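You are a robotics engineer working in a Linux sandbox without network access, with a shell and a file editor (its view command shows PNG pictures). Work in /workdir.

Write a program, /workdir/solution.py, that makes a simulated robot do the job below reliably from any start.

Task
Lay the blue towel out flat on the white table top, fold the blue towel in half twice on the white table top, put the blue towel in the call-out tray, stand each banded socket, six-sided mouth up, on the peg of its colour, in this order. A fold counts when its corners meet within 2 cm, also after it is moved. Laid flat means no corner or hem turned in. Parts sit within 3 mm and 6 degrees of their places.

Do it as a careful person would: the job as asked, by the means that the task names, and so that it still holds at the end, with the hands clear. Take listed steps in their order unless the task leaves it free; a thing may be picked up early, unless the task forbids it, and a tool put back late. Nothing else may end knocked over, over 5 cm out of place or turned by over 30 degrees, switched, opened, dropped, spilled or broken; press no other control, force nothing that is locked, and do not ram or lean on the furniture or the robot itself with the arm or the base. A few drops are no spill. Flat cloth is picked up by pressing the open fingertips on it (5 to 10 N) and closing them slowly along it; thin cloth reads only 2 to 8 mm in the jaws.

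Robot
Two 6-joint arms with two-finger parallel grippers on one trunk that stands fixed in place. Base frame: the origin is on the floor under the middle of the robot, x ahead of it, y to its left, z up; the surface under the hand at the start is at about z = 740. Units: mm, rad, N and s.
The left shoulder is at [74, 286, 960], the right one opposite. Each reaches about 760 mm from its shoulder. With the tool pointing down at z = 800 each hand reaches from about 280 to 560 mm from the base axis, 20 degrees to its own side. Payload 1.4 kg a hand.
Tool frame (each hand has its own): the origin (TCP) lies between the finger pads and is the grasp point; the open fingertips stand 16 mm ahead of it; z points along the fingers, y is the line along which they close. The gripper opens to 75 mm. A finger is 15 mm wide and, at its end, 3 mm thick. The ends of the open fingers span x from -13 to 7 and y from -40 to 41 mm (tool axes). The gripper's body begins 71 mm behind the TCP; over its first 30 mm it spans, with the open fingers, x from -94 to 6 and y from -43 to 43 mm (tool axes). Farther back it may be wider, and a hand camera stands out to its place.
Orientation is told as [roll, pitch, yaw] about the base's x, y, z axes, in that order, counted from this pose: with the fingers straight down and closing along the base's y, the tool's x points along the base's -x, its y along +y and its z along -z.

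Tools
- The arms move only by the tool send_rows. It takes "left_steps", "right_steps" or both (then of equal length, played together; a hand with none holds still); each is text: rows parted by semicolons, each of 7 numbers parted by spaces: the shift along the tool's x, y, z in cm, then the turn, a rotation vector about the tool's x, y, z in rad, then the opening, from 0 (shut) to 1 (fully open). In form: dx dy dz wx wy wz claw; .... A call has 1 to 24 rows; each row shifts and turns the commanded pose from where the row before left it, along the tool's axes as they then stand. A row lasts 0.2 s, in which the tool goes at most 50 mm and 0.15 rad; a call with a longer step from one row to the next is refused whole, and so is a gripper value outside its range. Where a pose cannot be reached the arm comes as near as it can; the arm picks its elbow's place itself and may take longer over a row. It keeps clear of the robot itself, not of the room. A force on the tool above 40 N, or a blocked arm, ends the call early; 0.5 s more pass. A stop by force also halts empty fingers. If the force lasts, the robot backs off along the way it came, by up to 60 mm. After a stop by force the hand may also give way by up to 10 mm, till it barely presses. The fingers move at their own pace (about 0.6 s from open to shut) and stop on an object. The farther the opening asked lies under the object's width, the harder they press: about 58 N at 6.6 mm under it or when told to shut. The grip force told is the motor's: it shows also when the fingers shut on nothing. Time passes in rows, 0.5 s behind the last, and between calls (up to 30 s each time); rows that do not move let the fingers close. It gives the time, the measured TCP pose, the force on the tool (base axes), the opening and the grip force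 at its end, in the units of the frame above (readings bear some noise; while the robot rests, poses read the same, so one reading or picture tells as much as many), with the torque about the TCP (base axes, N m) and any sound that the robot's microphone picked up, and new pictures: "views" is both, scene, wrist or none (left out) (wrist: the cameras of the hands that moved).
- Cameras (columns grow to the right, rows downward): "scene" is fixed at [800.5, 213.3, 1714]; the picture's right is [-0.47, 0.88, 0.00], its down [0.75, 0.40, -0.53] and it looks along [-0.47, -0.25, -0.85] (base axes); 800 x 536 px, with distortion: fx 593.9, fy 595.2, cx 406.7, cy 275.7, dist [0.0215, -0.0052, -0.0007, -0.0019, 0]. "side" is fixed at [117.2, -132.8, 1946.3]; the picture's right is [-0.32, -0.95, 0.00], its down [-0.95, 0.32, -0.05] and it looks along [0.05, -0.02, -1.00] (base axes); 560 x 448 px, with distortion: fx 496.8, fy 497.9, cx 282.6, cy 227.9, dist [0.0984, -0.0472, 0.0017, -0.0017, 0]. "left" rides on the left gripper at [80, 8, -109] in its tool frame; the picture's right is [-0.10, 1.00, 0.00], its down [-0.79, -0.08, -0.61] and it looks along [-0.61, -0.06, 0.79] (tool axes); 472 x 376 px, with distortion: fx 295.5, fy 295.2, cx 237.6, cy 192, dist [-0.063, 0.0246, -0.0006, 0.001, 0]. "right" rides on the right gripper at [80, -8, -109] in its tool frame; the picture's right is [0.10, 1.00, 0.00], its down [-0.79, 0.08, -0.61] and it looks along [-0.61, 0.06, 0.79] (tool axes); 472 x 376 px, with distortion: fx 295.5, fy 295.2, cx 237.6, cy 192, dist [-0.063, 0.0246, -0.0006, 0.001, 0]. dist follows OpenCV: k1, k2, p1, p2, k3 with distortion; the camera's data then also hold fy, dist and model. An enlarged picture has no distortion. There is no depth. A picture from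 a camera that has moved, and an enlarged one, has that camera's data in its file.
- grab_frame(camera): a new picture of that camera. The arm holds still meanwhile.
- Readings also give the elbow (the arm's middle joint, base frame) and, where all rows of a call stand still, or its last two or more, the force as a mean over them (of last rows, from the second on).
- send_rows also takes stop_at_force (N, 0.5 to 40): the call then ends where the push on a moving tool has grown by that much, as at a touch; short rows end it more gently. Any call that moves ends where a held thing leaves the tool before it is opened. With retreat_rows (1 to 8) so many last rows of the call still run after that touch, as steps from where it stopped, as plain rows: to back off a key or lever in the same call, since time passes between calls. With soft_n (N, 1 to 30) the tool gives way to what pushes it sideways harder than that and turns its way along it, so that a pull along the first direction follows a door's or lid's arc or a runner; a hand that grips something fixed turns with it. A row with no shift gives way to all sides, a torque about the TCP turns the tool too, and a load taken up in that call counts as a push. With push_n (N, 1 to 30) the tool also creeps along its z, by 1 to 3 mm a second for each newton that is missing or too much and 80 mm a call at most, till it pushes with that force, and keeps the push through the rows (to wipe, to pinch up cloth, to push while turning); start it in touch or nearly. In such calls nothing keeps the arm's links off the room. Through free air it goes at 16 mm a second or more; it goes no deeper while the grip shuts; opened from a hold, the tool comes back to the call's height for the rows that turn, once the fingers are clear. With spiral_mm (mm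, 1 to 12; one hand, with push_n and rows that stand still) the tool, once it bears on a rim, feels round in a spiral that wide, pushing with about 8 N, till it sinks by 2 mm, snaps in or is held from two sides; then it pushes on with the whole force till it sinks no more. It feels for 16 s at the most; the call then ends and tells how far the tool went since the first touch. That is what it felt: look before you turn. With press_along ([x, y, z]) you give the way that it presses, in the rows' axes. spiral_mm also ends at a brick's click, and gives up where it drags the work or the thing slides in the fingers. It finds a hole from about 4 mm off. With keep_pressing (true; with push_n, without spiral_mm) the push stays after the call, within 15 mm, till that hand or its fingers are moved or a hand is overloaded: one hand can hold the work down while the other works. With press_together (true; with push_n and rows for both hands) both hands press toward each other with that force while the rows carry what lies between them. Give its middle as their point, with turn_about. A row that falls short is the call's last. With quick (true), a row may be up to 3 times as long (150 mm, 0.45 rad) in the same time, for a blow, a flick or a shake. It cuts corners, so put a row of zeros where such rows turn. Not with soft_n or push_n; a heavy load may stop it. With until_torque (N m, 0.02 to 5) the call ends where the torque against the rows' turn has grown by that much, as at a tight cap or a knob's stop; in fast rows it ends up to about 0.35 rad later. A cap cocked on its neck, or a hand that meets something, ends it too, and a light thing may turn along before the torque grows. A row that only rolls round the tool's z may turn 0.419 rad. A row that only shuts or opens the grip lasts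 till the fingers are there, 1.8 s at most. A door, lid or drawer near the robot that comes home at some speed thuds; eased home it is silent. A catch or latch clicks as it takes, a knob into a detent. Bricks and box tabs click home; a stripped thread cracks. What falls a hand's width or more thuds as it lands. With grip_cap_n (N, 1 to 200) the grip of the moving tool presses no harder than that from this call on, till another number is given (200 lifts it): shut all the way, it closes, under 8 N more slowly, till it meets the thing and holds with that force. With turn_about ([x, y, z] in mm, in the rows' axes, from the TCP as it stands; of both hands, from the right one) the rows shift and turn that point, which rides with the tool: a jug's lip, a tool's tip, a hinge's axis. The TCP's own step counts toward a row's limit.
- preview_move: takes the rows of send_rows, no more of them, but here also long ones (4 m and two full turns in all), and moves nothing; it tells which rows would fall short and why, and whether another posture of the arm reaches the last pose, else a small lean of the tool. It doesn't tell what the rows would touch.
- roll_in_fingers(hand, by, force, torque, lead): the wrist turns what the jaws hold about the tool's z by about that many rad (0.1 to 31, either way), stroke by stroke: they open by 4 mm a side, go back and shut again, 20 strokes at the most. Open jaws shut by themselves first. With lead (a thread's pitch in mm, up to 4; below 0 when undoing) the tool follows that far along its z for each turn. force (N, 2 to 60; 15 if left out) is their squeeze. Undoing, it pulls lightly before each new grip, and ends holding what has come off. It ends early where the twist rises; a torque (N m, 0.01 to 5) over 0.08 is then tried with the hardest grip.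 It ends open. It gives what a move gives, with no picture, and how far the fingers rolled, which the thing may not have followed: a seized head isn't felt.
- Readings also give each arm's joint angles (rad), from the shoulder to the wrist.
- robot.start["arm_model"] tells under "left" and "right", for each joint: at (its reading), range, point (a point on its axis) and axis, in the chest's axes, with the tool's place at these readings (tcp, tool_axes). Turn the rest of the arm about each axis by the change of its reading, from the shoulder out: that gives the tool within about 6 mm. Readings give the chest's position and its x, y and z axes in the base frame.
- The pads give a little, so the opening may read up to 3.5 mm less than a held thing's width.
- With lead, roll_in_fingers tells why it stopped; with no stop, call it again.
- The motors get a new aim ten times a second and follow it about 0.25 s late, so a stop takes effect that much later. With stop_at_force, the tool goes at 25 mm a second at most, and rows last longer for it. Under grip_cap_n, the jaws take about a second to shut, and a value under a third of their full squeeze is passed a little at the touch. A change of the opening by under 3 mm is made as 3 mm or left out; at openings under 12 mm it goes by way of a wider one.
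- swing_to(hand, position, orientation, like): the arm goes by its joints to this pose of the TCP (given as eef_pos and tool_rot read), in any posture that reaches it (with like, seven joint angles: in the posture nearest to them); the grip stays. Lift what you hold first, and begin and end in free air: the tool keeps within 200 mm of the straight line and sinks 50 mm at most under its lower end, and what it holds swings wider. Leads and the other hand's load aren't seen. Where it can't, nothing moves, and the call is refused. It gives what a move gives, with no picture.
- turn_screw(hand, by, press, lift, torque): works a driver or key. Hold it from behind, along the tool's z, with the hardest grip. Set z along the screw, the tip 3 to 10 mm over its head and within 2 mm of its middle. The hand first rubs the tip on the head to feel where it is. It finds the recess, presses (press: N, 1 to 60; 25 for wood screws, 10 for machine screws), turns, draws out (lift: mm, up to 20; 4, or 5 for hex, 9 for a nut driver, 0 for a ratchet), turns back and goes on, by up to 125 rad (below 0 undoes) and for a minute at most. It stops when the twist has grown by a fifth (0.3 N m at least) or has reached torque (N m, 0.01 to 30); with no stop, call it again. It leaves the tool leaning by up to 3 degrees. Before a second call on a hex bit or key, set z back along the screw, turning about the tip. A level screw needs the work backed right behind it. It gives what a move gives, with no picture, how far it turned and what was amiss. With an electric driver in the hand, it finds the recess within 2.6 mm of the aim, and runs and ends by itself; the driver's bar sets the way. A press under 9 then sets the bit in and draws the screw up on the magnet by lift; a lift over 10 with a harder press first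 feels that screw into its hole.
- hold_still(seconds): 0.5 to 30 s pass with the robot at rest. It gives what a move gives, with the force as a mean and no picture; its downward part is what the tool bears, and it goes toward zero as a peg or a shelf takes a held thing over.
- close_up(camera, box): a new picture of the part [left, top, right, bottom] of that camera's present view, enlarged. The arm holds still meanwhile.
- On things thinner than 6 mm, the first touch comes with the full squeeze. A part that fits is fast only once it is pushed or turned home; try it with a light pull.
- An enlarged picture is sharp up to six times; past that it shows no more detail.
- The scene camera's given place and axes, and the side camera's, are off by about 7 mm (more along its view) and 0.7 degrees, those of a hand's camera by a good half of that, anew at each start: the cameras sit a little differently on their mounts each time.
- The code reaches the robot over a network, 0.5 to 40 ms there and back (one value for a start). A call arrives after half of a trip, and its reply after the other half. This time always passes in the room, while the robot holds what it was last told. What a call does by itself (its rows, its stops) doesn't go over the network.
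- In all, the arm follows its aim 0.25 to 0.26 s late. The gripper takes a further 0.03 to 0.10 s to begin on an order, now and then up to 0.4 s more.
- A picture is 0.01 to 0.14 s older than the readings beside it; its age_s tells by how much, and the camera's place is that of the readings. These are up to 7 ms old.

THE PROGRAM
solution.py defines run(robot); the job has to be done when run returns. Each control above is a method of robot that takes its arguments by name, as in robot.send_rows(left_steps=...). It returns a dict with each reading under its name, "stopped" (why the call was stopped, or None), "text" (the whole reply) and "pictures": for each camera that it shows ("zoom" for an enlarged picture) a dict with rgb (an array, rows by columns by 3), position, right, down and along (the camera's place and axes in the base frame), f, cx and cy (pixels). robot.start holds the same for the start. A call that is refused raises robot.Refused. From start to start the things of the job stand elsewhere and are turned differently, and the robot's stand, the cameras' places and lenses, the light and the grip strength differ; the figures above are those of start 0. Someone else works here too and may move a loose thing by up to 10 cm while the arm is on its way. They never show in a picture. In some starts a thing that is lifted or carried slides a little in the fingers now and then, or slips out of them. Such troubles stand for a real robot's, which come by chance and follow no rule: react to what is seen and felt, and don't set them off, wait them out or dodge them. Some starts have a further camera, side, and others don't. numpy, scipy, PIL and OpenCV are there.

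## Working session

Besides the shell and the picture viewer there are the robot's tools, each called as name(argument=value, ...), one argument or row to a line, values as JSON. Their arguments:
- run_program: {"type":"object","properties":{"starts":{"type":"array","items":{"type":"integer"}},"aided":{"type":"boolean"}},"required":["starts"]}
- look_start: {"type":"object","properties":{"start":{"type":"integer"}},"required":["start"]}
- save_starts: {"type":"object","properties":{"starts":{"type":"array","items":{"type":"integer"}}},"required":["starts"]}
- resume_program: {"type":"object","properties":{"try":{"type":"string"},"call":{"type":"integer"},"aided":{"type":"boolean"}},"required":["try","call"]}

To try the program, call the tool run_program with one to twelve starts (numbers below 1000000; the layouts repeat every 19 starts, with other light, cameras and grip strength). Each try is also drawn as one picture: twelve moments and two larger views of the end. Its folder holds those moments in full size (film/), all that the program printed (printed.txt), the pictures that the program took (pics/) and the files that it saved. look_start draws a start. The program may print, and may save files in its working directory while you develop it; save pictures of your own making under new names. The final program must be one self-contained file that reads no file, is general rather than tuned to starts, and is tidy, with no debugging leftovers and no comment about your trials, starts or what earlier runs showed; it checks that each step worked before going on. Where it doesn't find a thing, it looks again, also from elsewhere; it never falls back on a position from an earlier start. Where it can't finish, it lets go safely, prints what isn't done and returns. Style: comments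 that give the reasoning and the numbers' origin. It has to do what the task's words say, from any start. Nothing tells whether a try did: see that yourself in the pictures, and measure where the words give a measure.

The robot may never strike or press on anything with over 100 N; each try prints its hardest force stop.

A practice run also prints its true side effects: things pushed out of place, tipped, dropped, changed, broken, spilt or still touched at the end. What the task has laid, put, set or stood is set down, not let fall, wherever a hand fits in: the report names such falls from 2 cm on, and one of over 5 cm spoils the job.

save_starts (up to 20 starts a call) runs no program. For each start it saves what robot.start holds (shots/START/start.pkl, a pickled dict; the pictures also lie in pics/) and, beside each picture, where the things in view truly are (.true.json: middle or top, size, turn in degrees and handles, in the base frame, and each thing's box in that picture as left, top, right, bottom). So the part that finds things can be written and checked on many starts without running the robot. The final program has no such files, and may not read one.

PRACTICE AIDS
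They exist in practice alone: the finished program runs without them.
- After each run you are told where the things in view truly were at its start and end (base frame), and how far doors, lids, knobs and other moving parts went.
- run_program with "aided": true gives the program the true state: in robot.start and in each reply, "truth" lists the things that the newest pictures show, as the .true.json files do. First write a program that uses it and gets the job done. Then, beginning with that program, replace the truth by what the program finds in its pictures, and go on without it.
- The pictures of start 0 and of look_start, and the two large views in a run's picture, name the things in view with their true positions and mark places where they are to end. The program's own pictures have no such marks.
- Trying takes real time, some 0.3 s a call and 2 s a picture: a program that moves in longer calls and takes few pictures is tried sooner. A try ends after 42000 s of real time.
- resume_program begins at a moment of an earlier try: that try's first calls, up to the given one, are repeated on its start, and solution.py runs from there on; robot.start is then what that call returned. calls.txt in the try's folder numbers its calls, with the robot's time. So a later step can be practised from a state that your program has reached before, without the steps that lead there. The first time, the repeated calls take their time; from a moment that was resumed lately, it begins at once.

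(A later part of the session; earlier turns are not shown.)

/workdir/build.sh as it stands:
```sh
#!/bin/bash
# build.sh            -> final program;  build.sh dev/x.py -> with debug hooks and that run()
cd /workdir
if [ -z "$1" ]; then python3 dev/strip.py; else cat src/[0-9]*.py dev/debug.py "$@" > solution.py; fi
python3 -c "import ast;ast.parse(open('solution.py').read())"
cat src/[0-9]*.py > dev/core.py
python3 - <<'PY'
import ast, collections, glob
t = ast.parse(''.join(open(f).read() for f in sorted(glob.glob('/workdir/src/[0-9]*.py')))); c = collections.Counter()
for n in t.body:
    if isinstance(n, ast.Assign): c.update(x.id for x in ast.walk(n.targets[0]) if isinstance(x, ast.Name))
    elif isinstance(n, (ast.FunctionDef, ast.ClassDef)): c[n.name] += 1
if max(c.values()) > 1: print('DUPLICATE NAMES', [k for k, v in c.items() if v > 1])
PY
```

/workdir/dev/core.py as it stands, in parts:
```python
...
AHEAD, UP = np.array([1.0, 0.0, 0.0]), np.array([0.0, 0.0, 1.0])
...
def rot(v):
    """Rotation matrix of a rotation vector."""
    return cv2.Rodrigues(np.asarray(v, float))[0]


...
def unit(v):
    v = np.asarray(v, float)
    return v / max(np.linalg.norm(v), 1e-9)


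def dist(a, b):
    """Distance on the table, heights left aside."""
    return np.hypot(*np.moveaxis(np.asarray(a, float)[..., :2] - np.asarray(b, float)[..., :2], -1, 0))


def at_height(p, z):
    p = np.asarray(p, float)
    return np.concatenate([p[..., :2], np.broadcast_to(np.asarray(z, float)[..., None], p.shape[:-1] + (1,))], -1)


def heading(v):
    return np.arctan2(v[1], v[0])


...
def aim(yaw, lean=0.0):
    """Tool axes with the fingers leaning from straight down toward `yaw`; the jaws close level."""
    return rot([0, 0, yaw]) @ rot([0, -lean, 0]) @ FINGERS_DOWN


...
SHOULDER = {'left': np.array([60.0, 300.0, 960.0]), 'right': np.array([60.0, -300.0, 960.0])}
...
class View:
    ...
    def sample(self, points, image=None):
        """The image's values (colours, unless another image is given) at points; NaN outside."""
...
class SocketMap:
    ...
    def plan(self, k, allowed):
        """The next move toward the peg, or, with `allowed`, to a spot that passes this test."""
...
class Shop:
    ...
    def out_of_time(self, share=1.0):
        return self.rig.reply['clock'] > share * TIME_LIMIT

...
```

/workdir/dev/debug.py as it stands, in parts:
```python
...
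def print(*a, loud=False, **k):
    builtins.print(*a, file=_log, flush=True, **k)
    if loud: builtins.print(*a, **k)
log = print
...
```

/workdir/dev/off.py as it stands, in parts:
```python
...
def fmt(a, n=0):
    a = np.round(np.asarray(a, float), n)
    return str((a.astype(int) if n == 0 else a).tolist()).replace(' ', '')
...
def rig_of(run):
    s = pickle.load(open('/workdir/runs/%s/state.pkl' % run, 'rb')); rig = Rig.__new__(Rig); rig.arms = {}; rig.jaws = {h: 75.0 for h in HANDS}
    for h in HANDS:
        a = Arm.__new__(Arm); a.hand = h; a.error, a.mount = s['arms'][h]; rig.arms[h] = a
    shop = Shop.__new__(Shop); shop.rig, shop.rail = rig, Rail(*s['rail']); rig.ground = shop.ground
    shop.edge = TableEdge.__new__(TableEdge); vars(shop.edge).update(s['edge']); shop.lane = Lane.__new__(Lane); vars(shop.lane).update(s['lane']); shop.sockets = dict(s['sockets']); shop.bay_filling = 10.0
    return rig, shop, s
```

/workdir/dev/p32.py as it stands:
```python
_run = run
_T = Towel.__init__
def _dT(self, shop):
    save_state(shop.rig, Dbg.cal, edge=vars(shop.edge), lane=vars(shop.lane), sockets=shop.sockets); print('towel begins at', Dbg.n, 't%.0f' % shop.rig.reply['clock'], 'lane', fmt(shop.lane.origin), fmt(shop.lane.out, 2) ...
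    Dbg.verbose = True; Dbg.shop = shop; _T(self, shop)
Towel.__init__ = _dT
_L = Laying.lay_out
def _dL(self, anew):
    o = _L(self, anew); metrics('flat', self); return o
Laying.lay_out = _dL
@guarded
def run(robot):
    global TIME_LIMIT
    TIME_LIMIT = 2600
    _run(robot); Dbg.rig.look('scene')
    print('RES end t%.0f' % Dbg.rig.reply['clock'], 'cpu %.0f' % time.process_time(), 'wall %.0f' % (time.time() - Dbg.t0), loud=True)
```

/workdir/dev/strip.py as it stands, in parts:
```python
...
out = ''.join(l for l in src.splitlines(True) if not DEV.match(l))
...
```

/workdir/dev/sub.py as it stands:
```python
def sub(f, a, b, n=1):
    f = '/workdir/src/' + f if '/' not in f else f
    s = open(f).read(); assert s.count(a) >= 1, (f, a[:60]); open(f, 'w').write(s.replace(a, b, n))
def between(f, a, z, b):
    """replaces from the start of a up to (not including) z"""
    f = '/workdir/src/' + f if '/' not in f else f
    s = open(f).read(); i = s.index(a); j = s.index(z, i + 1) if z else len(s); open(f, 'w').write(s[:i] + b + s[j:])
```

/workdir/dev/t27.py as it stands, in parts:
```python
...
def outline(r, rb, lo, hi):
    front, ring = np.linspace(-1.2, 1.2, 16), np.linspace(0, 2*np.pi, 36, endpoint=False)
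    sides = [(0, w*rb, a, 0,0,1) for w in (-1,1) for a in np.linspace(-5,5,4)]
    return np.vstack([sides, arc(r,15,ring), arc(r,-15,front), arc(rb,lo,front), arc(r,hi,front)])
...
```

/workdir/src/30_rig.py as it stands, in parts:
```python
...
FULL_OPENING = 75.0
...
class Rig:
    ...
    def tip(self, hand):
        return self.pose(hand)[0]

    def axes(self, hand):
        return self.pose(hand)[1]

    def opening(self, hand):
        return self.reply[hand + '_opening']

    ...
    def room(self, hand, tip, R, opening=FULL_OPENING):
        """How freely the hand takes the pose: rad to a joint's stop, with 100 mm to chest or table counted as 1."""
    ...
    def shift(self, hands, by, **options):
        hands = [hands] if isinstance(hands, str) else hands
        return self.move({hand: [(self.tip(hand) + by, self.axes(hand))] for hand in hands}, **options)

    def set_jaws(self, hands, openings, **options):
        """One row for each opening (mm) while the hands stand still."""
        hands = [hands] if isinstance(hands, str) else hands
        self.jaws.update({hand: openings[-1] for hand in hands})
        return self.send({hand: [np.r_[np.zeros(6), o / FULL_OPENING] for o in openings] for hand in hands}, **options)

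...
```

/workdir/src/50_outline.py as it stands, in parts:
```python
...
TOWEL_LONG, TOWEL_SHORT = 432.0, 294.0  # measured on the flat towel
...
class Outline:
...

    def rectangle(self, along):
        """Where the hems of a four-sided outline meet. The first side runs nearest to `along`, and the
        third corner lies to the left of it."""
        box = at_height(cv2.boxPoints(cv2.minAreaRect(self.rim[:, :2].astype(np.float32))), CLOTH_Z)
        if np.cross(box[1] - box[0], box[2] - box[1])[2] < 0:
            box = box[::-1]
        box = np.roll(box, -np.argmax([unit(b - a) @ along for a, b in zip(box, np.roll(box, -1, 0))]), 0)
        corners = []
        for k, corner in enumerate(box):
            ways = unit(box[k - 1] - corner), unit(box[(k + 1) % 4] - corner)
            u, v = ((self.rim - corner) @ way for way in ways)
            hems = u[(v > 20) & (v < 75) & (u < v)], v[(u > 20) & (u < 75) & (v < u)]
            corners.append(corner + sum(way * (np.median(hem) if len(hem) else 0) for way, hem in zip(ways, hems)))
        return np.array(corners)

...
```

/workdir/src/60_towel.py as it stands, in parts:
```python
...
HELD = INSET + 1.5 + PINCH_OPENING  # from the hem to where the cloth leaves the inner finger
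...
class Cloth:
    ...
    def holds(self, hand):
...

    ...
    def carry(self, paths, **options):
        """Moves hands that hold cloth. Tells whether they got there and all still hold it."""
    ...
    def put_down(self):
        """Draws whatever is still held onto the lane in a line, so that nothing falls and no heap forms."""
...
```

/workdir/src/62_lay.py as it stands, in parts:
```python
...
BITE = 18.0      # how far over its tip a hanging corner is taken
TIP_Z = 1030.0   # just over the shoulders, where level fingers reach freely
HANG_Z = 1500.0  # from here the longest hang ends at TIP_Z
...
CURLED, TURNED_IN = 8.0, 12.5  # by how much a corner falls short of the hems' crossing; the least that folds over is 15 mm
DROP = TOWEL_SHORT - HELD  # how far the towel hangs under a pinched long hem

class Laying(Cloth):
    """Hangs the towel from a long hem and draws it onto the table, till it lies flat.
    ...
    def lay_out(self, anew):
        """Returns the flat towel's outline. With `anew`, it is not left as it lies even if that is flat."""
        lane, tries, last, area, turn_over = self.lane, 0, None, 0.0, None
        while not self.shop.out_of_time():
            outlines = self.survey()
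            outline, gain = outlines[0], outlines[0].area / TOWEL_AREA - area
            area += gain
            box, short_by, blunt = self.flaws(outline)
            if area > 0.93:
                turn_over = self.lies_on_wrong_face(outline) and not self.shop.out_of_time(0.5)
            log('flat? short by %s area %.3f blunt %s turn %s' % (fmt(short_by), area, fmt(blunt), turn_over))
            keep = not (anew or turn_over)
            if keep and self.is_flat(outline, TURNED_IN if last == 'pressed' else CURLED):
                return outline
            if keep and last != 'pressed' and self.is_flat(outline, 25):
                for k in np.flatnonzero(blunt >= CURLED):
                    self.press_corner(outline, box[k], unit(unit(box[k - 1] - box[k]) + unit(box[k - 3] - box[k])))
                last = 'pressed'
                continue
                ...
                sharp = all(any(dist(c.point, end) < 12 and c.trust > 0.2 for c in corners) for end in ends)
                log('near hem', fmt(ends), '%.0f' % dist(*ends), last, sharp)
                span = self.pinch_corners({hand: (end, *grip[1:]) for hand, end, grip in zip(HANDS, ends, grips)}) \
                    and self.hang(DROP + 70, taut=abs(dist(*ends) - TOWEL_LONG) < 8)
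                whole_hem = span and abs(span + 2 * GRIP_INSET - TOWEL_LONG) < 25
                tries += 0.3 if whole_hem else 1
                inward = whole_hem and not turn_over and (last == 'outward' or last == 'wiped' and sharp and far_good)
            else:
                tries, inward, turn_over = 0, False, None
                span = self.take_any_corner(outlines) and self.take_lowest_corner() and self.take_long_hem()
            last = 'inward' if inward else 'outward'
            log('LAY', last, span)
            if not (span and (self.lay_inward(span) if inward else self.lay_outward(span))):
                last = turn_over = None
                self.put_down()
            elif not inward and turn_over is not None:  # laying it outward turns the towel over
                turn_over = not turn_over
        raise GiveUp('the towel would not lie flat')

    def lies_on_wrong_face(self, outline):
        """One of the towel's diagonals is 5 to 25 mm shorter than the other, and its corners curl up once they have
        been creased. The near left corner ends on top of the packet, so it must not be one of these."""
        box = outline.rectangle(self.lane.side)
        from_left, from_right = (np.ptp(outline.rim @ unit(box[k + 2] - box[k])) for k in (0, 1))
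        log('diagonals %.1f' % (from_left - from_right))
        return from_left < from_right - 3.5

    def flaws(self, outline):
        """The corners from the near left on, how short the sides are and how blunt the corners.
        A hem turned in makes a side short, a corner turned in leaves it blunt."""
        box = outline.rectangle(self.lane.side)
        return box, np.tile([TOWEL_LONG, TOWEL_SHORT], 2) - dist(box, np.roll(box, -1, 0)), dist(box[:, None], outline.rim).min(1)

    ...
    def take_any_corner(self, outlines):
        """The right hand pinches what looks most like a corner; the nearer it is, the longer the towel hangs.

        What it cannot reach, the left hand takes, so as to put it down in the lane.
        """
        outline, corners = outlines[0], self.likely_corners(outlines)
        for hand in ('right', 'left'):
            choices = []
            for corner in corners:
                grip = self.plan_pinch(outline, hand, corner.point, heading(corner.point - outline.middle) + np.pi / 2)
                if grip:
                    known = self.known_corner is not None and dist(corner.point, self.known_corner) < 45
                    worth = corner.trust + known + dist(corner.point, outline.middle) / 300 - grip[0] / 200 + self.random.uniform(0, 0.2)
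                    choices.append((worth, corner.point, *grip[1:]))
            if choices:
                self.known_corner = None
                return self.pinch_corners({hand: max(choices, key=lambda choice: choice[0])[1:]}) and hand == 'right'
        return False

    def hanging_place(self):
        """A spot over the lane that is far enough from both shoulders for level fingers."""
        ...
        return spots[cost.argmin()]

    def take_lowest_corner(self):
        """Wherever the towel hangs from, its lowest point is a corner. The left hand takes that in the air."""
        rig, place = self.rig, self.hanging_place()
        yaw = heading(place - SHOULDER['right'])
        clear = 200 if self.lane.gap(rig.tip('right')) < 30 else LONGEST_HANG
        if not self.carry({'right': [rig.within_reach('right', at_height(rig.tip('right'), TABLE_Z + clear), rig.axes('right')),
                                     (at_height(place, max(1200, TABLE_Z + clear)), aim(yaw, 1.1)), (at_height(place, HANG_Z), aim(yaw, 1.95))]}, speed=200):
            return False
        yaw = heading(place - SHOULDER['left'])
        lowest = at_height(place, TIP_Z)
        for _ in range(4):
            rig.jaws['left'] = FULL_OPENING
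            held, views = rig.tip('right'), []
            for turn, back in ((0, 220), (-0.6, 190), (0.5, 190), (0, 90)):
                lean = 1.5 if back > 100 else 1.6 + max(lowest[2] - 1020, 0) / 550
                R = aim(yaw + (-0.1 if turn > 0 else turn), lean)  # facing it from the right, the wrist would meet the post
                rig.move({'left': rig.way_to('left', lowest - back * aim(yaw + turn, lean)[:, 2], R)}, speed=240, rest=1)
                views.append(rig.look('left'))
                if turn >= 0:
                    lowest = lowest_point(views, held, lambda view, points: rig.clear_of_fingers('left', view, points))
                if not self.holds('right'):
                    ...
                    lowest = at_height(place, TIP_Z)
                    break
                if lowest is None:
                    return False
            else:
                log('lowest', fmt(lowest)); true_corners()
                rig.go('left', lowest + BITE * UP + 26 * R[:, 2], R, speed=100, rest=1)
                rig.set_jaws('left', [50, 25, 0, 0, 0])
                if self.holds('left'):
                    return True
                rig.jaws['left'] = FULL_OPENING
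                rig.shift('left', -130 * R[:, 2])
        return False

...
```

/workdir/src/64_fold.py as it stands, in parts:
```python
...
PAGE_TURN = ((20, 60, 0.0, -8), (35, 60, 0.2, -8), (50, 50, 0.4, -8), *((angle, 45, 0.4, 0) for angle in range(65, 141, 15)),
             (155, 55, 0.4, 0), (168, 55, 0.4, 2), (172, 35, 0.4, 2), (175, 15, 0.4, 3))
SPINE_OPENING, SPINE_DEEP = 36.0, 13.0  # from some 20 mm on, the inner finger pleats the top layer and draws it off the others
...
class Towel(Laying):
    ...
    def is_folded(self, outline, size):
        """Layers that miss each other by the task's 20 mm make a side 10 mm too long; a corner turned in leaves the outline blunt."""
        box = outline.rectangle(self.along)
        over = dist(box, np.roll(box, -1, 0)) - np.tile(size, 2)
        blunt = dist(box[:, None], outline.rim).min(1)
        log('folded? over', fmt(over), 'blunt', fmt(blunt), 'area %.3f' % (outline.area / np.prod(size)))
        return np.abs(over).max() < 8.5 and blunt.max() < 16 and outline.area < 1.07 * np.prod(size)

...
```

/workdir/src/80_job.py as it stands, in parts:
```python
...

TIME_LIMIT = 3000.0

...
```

```bash
cd /workdir/dev && for b in 100 102 103 104 105 106 107 108 113; do python3 tab.py $b 2>/dev/null; done | grep -aE "good|BAD|s1" | sed 's/_start/:/' | awk '/s1 /{print p, $0; next} {p=$0}' | tr -s ' ' | sed 's/\[[0-3], [0-3], [0-3], [0-3]\]//' | cut -c1-110
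```

```text
113:2 BAD  z [17 1 8 6] blunt [7,2,3,3] s1 FL-NL [1 5 6] FR-NR [-7 7 11]
113:3 BAD  z [1 1 9 1] blunt [6,2,4,3] s1 FL-NL [-4 2 1] FR-NR [-7 5 9]
113:4 good  z [ 1 16 8 20] blunt [0,2,1,5] s1 FL-NL [ 7 2 20] FR-NR [0 7 7]
113:5 good  z [1 2 3 1] blunt [1,2,2,3] s1 FL-NL [3 2 2] FR-NR [0 2 4]
113:7 good  z [ 2 1 1 15] blunt [1,3,3,9] s1 FL-NL [11 8 15] FR-NR [4 3 1]
113:9 BAD  z [1 1 7 1] blunt [1,1,6,3] s1 FL-NL [-2 -2 1] FR-NR [-11 4 6]
113:9 BAD  z [1 1 7 1] blunt [1,1,6,3] s1 FL-NL [-2 -2 1] FR-NR [-11 4 6]
113:9 BAD  z [1 1 7 1] blunt [1,1,6,3] s1 FL-NL [-2 -2 1] FR-NR [-11 4 6]
113:9 BAD  z [1 1 7 1] blunt [1,1,6,3] s1 FL-NL [-2 -2 1] FR-NR [-11 4 6]
113:9 good  z [ 5 1 1 10] blunt [1,2,2,7] s1 FL-NL [ 9 0 11] FR-NR [1 5 0]
113:11 BAD  z [1 1 1 1] blunt [2,1,6,3] s1 FL-NL [-2 4 2] FR-NR [-10 7 0]
113:12 BAD  z [22 1 1 6] blunt [10,3,4,2] s1 FL-NL [-20 22 5] FR-NR [-5 7 0]
113:16 BAD  z [ 1 1 25 1] blunt [1,2,7,3] s1 FL-NL [-24 15 1] FR-NR [-21 -3 25]
113:16 BAD  z [14 1 13 1] blunt [11,1,4,5] s1 FL-NL [-22 21 0] FR-NR [-12 5 13]
113:17 BAD  z [1 4 1 1] blunt [2,2,7,5] s1 FL-NL [-1 -1 1] FR-NR [-8 1 1]
```

```bash
cd /workdir/dev && python3 - <<'EOF'
from sub import *
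# in-air grip
sub('62_lay.py', '''        yaw = heading(place - SHOULDER['left'])
        lowest = at_height(place, TIP_Z)
        for _ in range(4):
            rig.jaws['left'] = FULL_OPENING
''', '''        yaw, lowest = heading(place - SHOULDER['left']), at_height(place, TIP_Z)
        for twist in (0.7, -1.4, 1.05, 0):
            rig.jaws['left'] = FULL_OPENING
''')
sub('62_lay.py', '''                if self.holds('left'):
                    return True
                rig.jaws['left'] = FULL_OPENING
                rig.shift('left', -130 * R[:, 2])
''', '''                if self.holds('left') and rig.opening('left') < JAMMED:
                    return True
                # A corner that shows its face meets the jaws with its hems, and jams or springs out. So the towel is turned.
                rig.set_jaws('left', [FULL_OPENING] * 3)
                rig.shift('left', -160 * R[:, 2], speed=120)
                self.carry({'right': [(rig.tip('right'), rot(twist * UP) @ rig.axes('right'))]})
''')
sub('62_lay.py', '''TIP_Z = 1030.0 ''', '''JAMMED = 8.0     # the jaws read no more than this on thin cloth (task)
TIP_Z = 1030.0 ''')
sub('62_lay.py', "dist(corner.point, self.known_corner) < 45", "dist(corner.point, self.known_corner) < 65")
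# face
sub('62_lay.py', '''        lane, tries, last, area, turn_over = self.lane, 0, None, 0.0, None
''', '''        lane, tries, last, area, face = self.lane, 0, None, 0.0, None
''')
sub('62_lay.py', '''                turn_over = self.lies_on_wrong_face(outline) and not self.shop.out_of_time(0.5)
''', '''                face = self.face_sign(outline) + (face or 0) / 2  # earlier looks count too, for a single one can be unclear
            turn_over = face is not None and face < CLEAR_FACE and not self.shop.out_of_time(0.75)
''')
sub('62_lay.py', "tries, inward, turn_over = 0, False, None", "tries, inward, face = 0, False, None")
sub('62_lay.py', '''                last = turn_over = None
                self.put_down()
            elif not inward and turn_over is not None:  # laying it outward turns the towel over
                turn_over = not turn_over
''', '''                last = face = None
                self.put_down()
            elif not inward and face is not None:  # laying it outward turns the towel over
                face = -face
''')
between('62_lay.py', '    def lies_on_wrong_face', '    def flaws', '''    def face_sign(self, outline):
        """By how much the diagonal from the near left corner is the longer one; this tells which face is up.

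        The towel's weave makes one diagonal 5 to 25 mm shorter, and its corners curl once they have been creased.
        The near left corner ends on top of the packet, so it must not be one of these.
        """
        box = outline.rectangle(self.lane.side)
        from_left, from_right = (np.ptp(outline.rim @ unit(box[k + 2] - box[k])) for k in (0, 1))
        log('diagonals %.1f' % (from_left - from_right))
        return from_left - from_right

''')
sub('62_lay.py', '''DROP = TOWEL_SHORT - HELD''', '''CLEAR_FACE = 5.0  # a smaller difference between the diagonals can come from how the towel was laid
DROP = TOWEL_SHORT - HELD''')
# inner lines
sub('50_outline.py', '''    def rectangle(self, along):''', '''    def sharpest_line(self, corner):
        """The steepest change of brightness, as a share a millimetre, near a corner but farther in than hems may lie.
        Smooth cloth gives 0.01 to 0.02, the edge of a flap 0.04 or more."""
        points = self.plan.points()
        slope = ndimage.gaussian_gradient_magnitude(np.log(10 + np.nan_to_num(self.view.sample(points))[..., 2]), 1.5)
        return np.percentile(np.r_[0, slope[(self.depths > 17) & (dist(points, corner) < 100)]], 99.3)

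    def rectangle(self, along):''')
sub('64_fold.py', '''        """Layers that miss each other by the task's 20 mm make a side 10 mm too long; a corner turned in leaves the outline blunt."""''',
'''        """Layers that miss each other by the task's 20 mm make a side 10 mm too long. A corner that is turned in
        leaves the outline blunt, or shows as a line on the layers under it."""''')
sub('64_fold.py', '''        log('folded? over', fmt(over), 'blunt', fmt(blunt), 'area %.3f' % (outline.area / np.prod(size)))
        return np.abs(over).max() < 8.5 and blunt.max() < 16 and outline.area < 1.07 * np.prod(size)''',
'''        log('folded? over', fmt(over), 'blunt', fmt(blunt), 'area %.3f' % (outline.area / np.prod(size)), 'line %.3f' % outline.sharpest_line(box[2]))
        return np.abs(over).max() < 8.5 and blunt.max() < 16 and outline.area < 1.07 * np.prod(size) and outline.sharpest_line(box[2]) < 0.033''')
sub('64_fold.py', "(172, 35, 0.4, 2), (175, 15, 0.4, 3))", "(173, 35, 0.4, 2), (176, 15, 0.4, 3))")
EOF
cd .. && ./build.sh dev/p32.py && cd dev && cat > t103.py <<'EOF'
from off import *
for r in ('124_start35', '124_start30', '124_start29', '124_start32', '124_start37'):
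    rig, shop, s = rig_of(r); t = Laying(shop); p = t.hanging_place(); yaw = heading(p - SHOULDER['right'])
    print(fmt(p), [['%.2f' % rig.room('right', at_height(p, z), aim(yaw + tw, 1.95), 0) for tw in (0, .7, -.7, .35)] for z in (1500, 1400, 1300)])
EOF
python3 t103.py; grep -n "out_of_time" ../src/*.py
```

```text
[375,-240,742] [['0.45', '0.40', '0.46', '0.50'], ['0.94', '0.40', '0.46', '0.81'], ['0.74', '0.29', '0.29', '0.81']]
[375,-200,742] [['0.44', '0.51', '0.38', '0.48'], ['0.96', '0.51', '0.38', '0.93'], ['0.77', '0.36', '0.33', '0.86']]
[372,-218,742] [['0.46', '0.40', '0.46', '0.51'], ['0.94', '0.40', '0.46', '0.81'], ['0.74', '0.34', '0.32', '0.81']]
[375,-199,742] [['0.44', '0.43', '0.48', '0.47'], ['0.99', '0.43', '0.48', '0.84'], ['0.80', '0.43', '0.43', '0.84']]
[375,-200,742] [['0.46', '0.41', '0.48', '0.51'], ['0.94', '0.41', '0.48', '0.81'], ['0.74', '0.27', '0.31', '0.81']]
../src/62_lay.py:33:        while not self.shop.out_of_time():
../src/62_lay.py:40:            turn_over = face is not None and face < CLEAR_FACE and not self.shop.out_of_time(0.75)
../src/74_handle.py:203:            if k not in self.places or done() or self.shop.out_of_time():
../src/74_handle.py:225:            if not waiting or self.shop.out_of_time():
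../src/80_job.py:33:    def out_of_time(self, share=1.0):
```

```bash
cd /workdir && cat src/74_handle.py
```

```text
# ----------------------------------------------------------------------------------------------
# Handling the sockets
# ----------------------------------------------------------------------------------------------

class Sockets(SocketMap):
    """`held` is a gripped socket's middle and mouth in the tool's axes, counted from the fingers' end."""

    def __init__(self, shop):
        super().__init__(shop)
        self.held, self.width = None, 0.0

    def hover(self, hand, k, yaw, lean, **how):
        """Opens the hand over a socket and inspects it."""
        rig = self.rig
        self.use(hand)
        tip, R, _ = self.grip(k, self.places[k], self.mouths[k], yaw, lean)
        pose = rig.within_reach(hand, self.over(tip, R), R, 0.03)
        rig.jaws[hand] = FULL_OPENING
        rig.move({hand: rig.way_to(hand, *pose, CARRY_Z + 25)}, speed=240, rest=1)
        if not rig.reached(hand, pose[0]):
            self.blocked.append((hand, tip, R))
            return False
        return self.inspect(hand, k, **how)

    def examine(self, k):
        """Looks along a lying socket, so as to see into one of its ends."""
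        centre, mouth, obstacles = self.places[k], self.mouths[k], self.obstacles(k)
        choices = [(cost + 3 * abs(lean - 0.3), hand, yaw, lean) for hand in HANDS for lean in LEANS[5:] for quarter in (0, 2)
                   for cost, yaw in [self.best_grip(hand, k, centre + 15 * UP, mouth, lean, 10, obstacles, quarter)] if cost < np.inf]
        return not choices or self.hover(min(choices)[1], k, *min(choices)[2:], doubt=0.0)

    def holds(self):
        rig = self.rig
        return rig.jaws[self.hand] == 0 and abs(rig.opening(self.hand) + 1.2 - self.width) < 4  # the pads give by about 1.2 mm

    def held_pose(self):
        tip, R = self.rig.pose(self.hand)
        return tip + R @ self.held[0], R @ self.held[1]

    def move(self, k, allowed):
        """Makes one move with a socket. Tells whether that went as planned; None if there is no move to make."""
        if not upright(self.mouths[k]) and not self.examine(k):
            return False
        for _ in range(3):  # what the hand's camera shows may call for another grip
            plan, centre, mouth = self.plan(k, allowed), self.places[k], self.mouths[k]
            log('PLAN', COLOURS[k], plan and (plan[0][0], fmt(plan[0][1:], 2), fmt(plan[1][0]), fmt(plan[1][1:], 2)))
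            if plan is None:
                self.doubts.append((k, centre))
                return None
            (hand, yaw, lean), (goal, last_yaw, last_lean) = plan
            if not self.hover(hand, k, yaw, lean):
                return False
            if dist(self.places[k], centre) < 8 and self.mouths[k] @ mouth > 0.95:
                break
        else:
            return False
        if not upright(mouth):
            yaw += wrap(heading(self.mouths[k]) - heading(mouth))
        if not self.take(k, yaw, lean):
            return False
        if dist(goal, self.peg(k)) < 1:
            return self.put_on_peg(k, aim(last_yaw, last_lean))
        return self.set_down(k, goal, aim(last_yaw, last_lean))

    def roomy_opening(self, k, tip, R, spares):
        obstacles = self.obstacles(k)
        return self.width + max(spares, key=lambda spare: min(self.finger_gap(tip, R, self.width + spare, obstacles), 4) + spare / 7)

    def way_up(self, tip, R):
        """Straight up from a grip, but for the bend round the chest's edge."""
        return [self.rig.within_reach(self.hand, at_height(tip, z), R, 0.07 * (chest_gap(tip) < 100)) for z in (tip[2] + 28, self.over(tip, R)[2] - 5)]

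    def take(self, k, yaw, lean):
        rig, hand, centre, mouth = self.rig, self.hand, self.places[k], self.mouths[k]
        tip, R, self.width = self.grip(k, centre, mouth, yaw, lean)
        rig.jaws[hand] = self.roomy_opening(k, tip, R, (24, 19, 14, 10, 8))
        stopped = rig.move({hand: self.way_up(tip, R)[::-1]}, speed=100, rest=1) or rig.go(hand, tip, R, speed=SLOW)
        if stopped or np.linalg.norm(rig.tip(hand) - tip) > 7:
            self.blocked.append((hand, tip, R))
        else:
            rig.set_jaws(hand, [0] * 3)
            tip, R = rig.pose(hand)
            self.held = (centre - tip) @ R * [1, 0, 1], gripped(mouth, R)
            self.width = 2 * (HALF_LENGTH if self.held[1][1] else RADII[k])
            if self.holds():
                del self.places[k]
                return True
        self.release(k)
        return False

    def release(self, k):
        rig, hand = self.rig, self.hand
        tip, R = rig.pose(hand)
        opening = max(self.roomy_opening(k, tip, R, (20, 14, 10, 6)), rig.jaws[hand])
        rig.set_jaws(hand, [self.width + 2, opening, opening] if self.holds() else [opening] * 2)
        rig.move({hand: self.way_up(tip, R) + [rig.within_reach(hand, self.over(tip, R), R, 0.03)]}, speed=100, rest=1)

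    def carry(self, k, over, R):
        """Carries the socket to over a place. If it slips out, a survey will tell where it went."""
        rig, hand = self.rig, self.hand
        tip = at_height(over, CARRY_Z + HALF_LENGTH) - R @ self.held[0]
        for _ in range(3):
            stopped = rig.move({hand: rig.way_to(hand, tip, R, tip[2])}, speed=120, rest=1)
            if not (stopped and self.holds()):
                break
        if not self.holds():
            log('SLIP', COLOURS[k], fmt(rig.tip(hand)))
            self.release(k)
        elif not rig.reached(hand, tip):
            self.blocked.append((hand, tip, R))
        return self.holds()

    def press_down(self, force, rows, **options):
        self.rig.set_jaws(self.hand, [0] * rows, push_n=force, press_along=(self.rig.axes(self.hand).T @ -UP).tolist(), **options)

    def see_held(self, k, sights, shift=np.zeros(3)):
        """Updates the socket's pose in the fingers, where it may have slid down. The sights show the hand less `shift`."""
        (centre, axis), (tip, R) = self.held_pose(), self.rig.pose(self.hand)
        spread = np.diag([2.5, 1.0, 2.5]) @ R.T
        fits = [sights[0].refine(k, centre - shift - slid * UP, axis, spread, 0.03, helpers=sights[1:]) for slid in (0, 7)]
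        score, seen, axis = fits[1] if fits[1][0] > fits[0][0] + 0.03 else fits[0]
        log('held %.2f' % score, len(sights), fmt(seen + shift - centre, 1), fmt(axis, 2))
        if score > 0.7 * FAIR_FIT:
            self.held = (seen + shift - tip) @ R, axis @ R
        return score > 0.7 * FAIR_FIT

    def set_down(self, k, goal, R):
        rig, hand = self.rig, self.hand
        if not self.carry(k, goal, R):
            return False
        centre = self.held_pose()[0]
        self.see_held(k, [Sight(rig.look_at(hand, centre + 36 * BOX), centre)])
        axis = R @ self.held[1]
        rig.go(hand, at_height(goal, TABLE_Z + resting_height(k, axis) + 7) - R @ self.held[0], R, speed=SLOW)
        self.press_down(2.0, 7)
        self.release(k)
        self.mouths[k] = UP * np.sign(axis[2]) if abs(axis[2]) > 0.8 else unit(at_height(axis, 0))
        self.places[k] = at_height(goal, TABLE_Z + resting_height(k, self.mouths[k]))
        return self.inspect(hand, k)

    def line_up(self, k):
        """Where the fingers' end will be with the socket home, or None if socket or peg are not as they should be.

        Pictures that show both leave the arm's errors out. A leaning hand's camera sees them from the
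        side and cannot tell the depth well, but then it leaves the fixed cameras a free view.
        """
        rig, hand, rail, peg = self.rig, self.hand, self.shop.rail, self.shop.rail.place(PEGS[k])
        centre, arm = self.held_pose()[0], rig.body(hand, *rig.pose(hand))
        scene = np.vstack([centre + 34 * BOX, peg + BOX * [25, 55, 0] @ rail.R.T])
        sights = [Sight(rig.look_at(hand, scene), centre)]
        shift = sights[0].agree_with(rail, peg, 60)
        if shift is None:
            return None
        for name in rig.fixed:
            if np.linalg.norm(np.cross(arm - centre, unit(rig.fixed[name].p - centre)), axis=1).min() > 35:
                sight = Sight(rig.look_at(name, scene), centre)
                sights += [sight] * (sight.agree_with(rail, peg, 90) is not None)
        seen = self.see_held(k, sights, shift)
        centre, axis = self.held_pose()
        check_held(k, peg + shift - (centre - HALF_LENGTH * axis))
        return rig.tip(hand) + peg + shift - (centre - HALF_LENGTH * axis) if seen and axis[2] > 0.99 else None

    def put_on_peg(self, k, R):
        """Pushes the socket home. Caught on its peg's top it stands some 10 mm higher, and would topple if let go."""
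        rig, hand = self.rig, self.hand
        for force in (5.0, 9.0, 14.0):
            if not self.carry(k, self.peg(k), R):
                return False
            home = self.line_up(k)
            if home is None:
                break
            for _ in range(4):  # each step makes good what the last one fell short of
                rig.go(hand, home + (PEG_HEIGHT + 7) * UP, speed=SLOW, rest=1)
                if dist(rig.tip(hand), home) < 1.2:
                    break
            rig.go(hand, home + (PEG_HEIGHT + 2) * UP, speed=SLOW)
            log('  over', fmt(rig.tip(hand) - home, 1), _)
            for options in ({}, {'spiral_mm': 4})[:1 + (force > 5)]:
                self.press_down(force, 4 if options else 10, **options)
                log('pressed', fmt(rig.tip(hand) - home, 1), options); check_one(k, self.peg(k))
                if self.holds() and rig.tip(hand)[2] < home[2] + 4:
                    self.release(k)
                    self.places[k], self.mouths[k] = self.peg(k), UP
                    self.seated.add(k)
                    if not self.on_pegs(hand, [k]):
                        self.check_pegs()
                    return k in self.seated
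        if self.holds():
            self.shop.follow_tray()
            for spot in self.free_spots(k, self.peg(k)):
                cost, yaw = self.best_grip(hand, k, spot + HALF_LENGTH * UP, UP, np.arcsin(R[:, 2] @ toward(yaw_of(R))), 8, self.obstacles(k))
                if cost < 8:
                    self.set_down(k, spot, rot([0, 0, yaw - yaw_of(R)]) @ R)
                    return False
            raise GiveUp('there is no place to set the %s socket down' % COLOURS[k])
        self.release(k)
        return False

    def work_on(self, k, done, allowed=None):
        for _ in range(6):
            if k not in self.places or done() or self.shop.out_of_time():
                return
            outcome = self.move(k, allowed)
            if outcome is None:
                return
            if not outcome:
                self.failures[k] += 1
                self.survey([k])

    def clear(self, in_the_way):
        """Moves aside the sockets whose places pass a test, which takes a place and a margin."""
        for k in list(self.places):
            self.work_on(k, lambda: not in_the_way(self.places[k], 0), lambda spot: not in_the_way(spot, 15))

    def stand_all(self):
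        """Returns the colours that are not done.

        What has fallen into the tray goes first, as it may block a peg. The rest go from the pink
        end on, as the wide sockets leave the fingers least room.
        """
        for _ in range(6):
            waiting = [k for k in range(8, -1, -1) if k not in self.seated]
            if not waiting or self.shop.out_of_time():
                break
            self.survey(waiting)
            for k in sorted(waiting, key=lambda k: k in self.places and self.shop.rail.tray_gap(self.places[k]) > 0):
                self.work_on(k, lambda: k in self.seated)
            self.check_pegs()
        return [COLOURS[k] for k in range(9) if k not in self.seated]
```

```bash
cd /workdir/dev && python3 - <<'EOF'
from sub import *
sub('62_lay.py', 'while not self.shop.out_of_time():', 'while not self.shop.out_of_time(0.7):  # the rest of the time is for folding and for the sockets')
sub('62_lay.py', 'self.shop.out_of_time(0.75)', 'self.shop.out_of_time(0.5)')
sub('80_job.py', 'TIME_LIMIT = 3000.0', 'TIME_LIMIT = 6000.0  # s; four times what the job usually takes')
EOF
n=$(grep -n "RES state3" ../runs/124_start25/log.txt | cut -d: -f1); tail -n +$n ../runs/124_start25/log.txt | grep -E "PLAN|SLIP|pressed|   err|force|FELL|SWUNG|stopped|Not done|blocked" | cut -c1-170 | head -70
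```

```text
   err 
PLAN pink ('left', '[-0.15,-0.2]', '[354,241,773]', '[-1.25,-0.2]')
pressed [0.6,-0.2,-1.8] {}
PLAN black ('left', '[-0.16,-0.4]', '[354,277,773]', '[1.42,-0.4]')
   err bla [-20,2,-4] t0
PLAN black None
PLAN white ('left', '[-0.11,-0.3]', '[354,312,773]', '[0.04,-0.3]')
pressed [-0.1,-0.5,-1.0] {}
PLAN orange ('left', '[0.27,-0.0]', '[353,347,773]', '[1.06,-0.0]')
pressed [0.6,0.1,-0.2] {}
PLAN purple ('left', '[1.0,-0.0]', '[353,382,773]', '[1.02,-0.0]')
pressed [1.3,0.7,-0.1] {}
PLAN yellow ('left', '[0.76,-0.2]', '[353,417,773]', '[0.83,-0.2]')
pressed [0.7,-0.4,-1.7] {}
PLAN green ('left', '[0.64,-0.2]', '[353,452,773]', '[0.78,-0.2]')
pressed [0.9,1.1,-3.0] {}
PLAN blue ('left', '[0.13,-0.2]', '[353,487,773]', '[0.72,-0.2]')
pressed [0.7,-1.0,-1.7] {}
PLAN red ('left', '[-0.78,-0.2]', '[353,522,773]', '[0.8,-0.2]')
pressed [0.1,-0.9,-1.4] {}
   err bla [510,-320,0] t0
PLAN black ('right', '[-0.51,0.7]', '[354,277,773]', '[1.4,0.7]')
   err bla [495,-323,0] t0
PLAN black ('right', '[0.38,0.7]', '[354,277,773]', '[1.4,0.7]')
   err bla MISSING t0
   err 
PLAN black ('left', '[-0.31,-0.6]', '[354,277,773]', '[-1.43,-0.6]')
pressed [-2.1,4.6,14.6] {}
pressed [-3.3,6.2,14.8] {}
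pressed [-2.0,5.9,14.9] {'spiral_mm': 4}
pressed [-4.3,7.2,4.9] {}
pressed [-4.7,4.7,4.6] {'spiral_mm': 4}
   err pin [93,-3,18] t0
PLAN black ('left', '[-0.24,-0.2]', '[354,277,773]', '[-1.73,-0.2]')
  #770 t1462 r3 l [253,285,769] F[-1,0,-1] o47.9 g0 stopped in row 3 (left hand): the force on the tool passed its limit at 45 N (the readings are from after the 
stopped 0.4
   err pin [92,0,20] t90
PLAN black ('left', '[-0.99,-0.0]', '[354,277,773]', '[1.57,-0.0]')
pressed [0.3,-0.5,-1.4] {}
   err pin [-1,0,0] t90
PLAN pink ('left', '[4.98,0.85]', '[254,176,756]', '[-1.37,-0.7]')
PLAN pink ('left', '[-1.16,-0.0]', '[354,241,773]', '[-1.4,-0.0]')
pressed [0.8,-0.7,-1.5] {}
```

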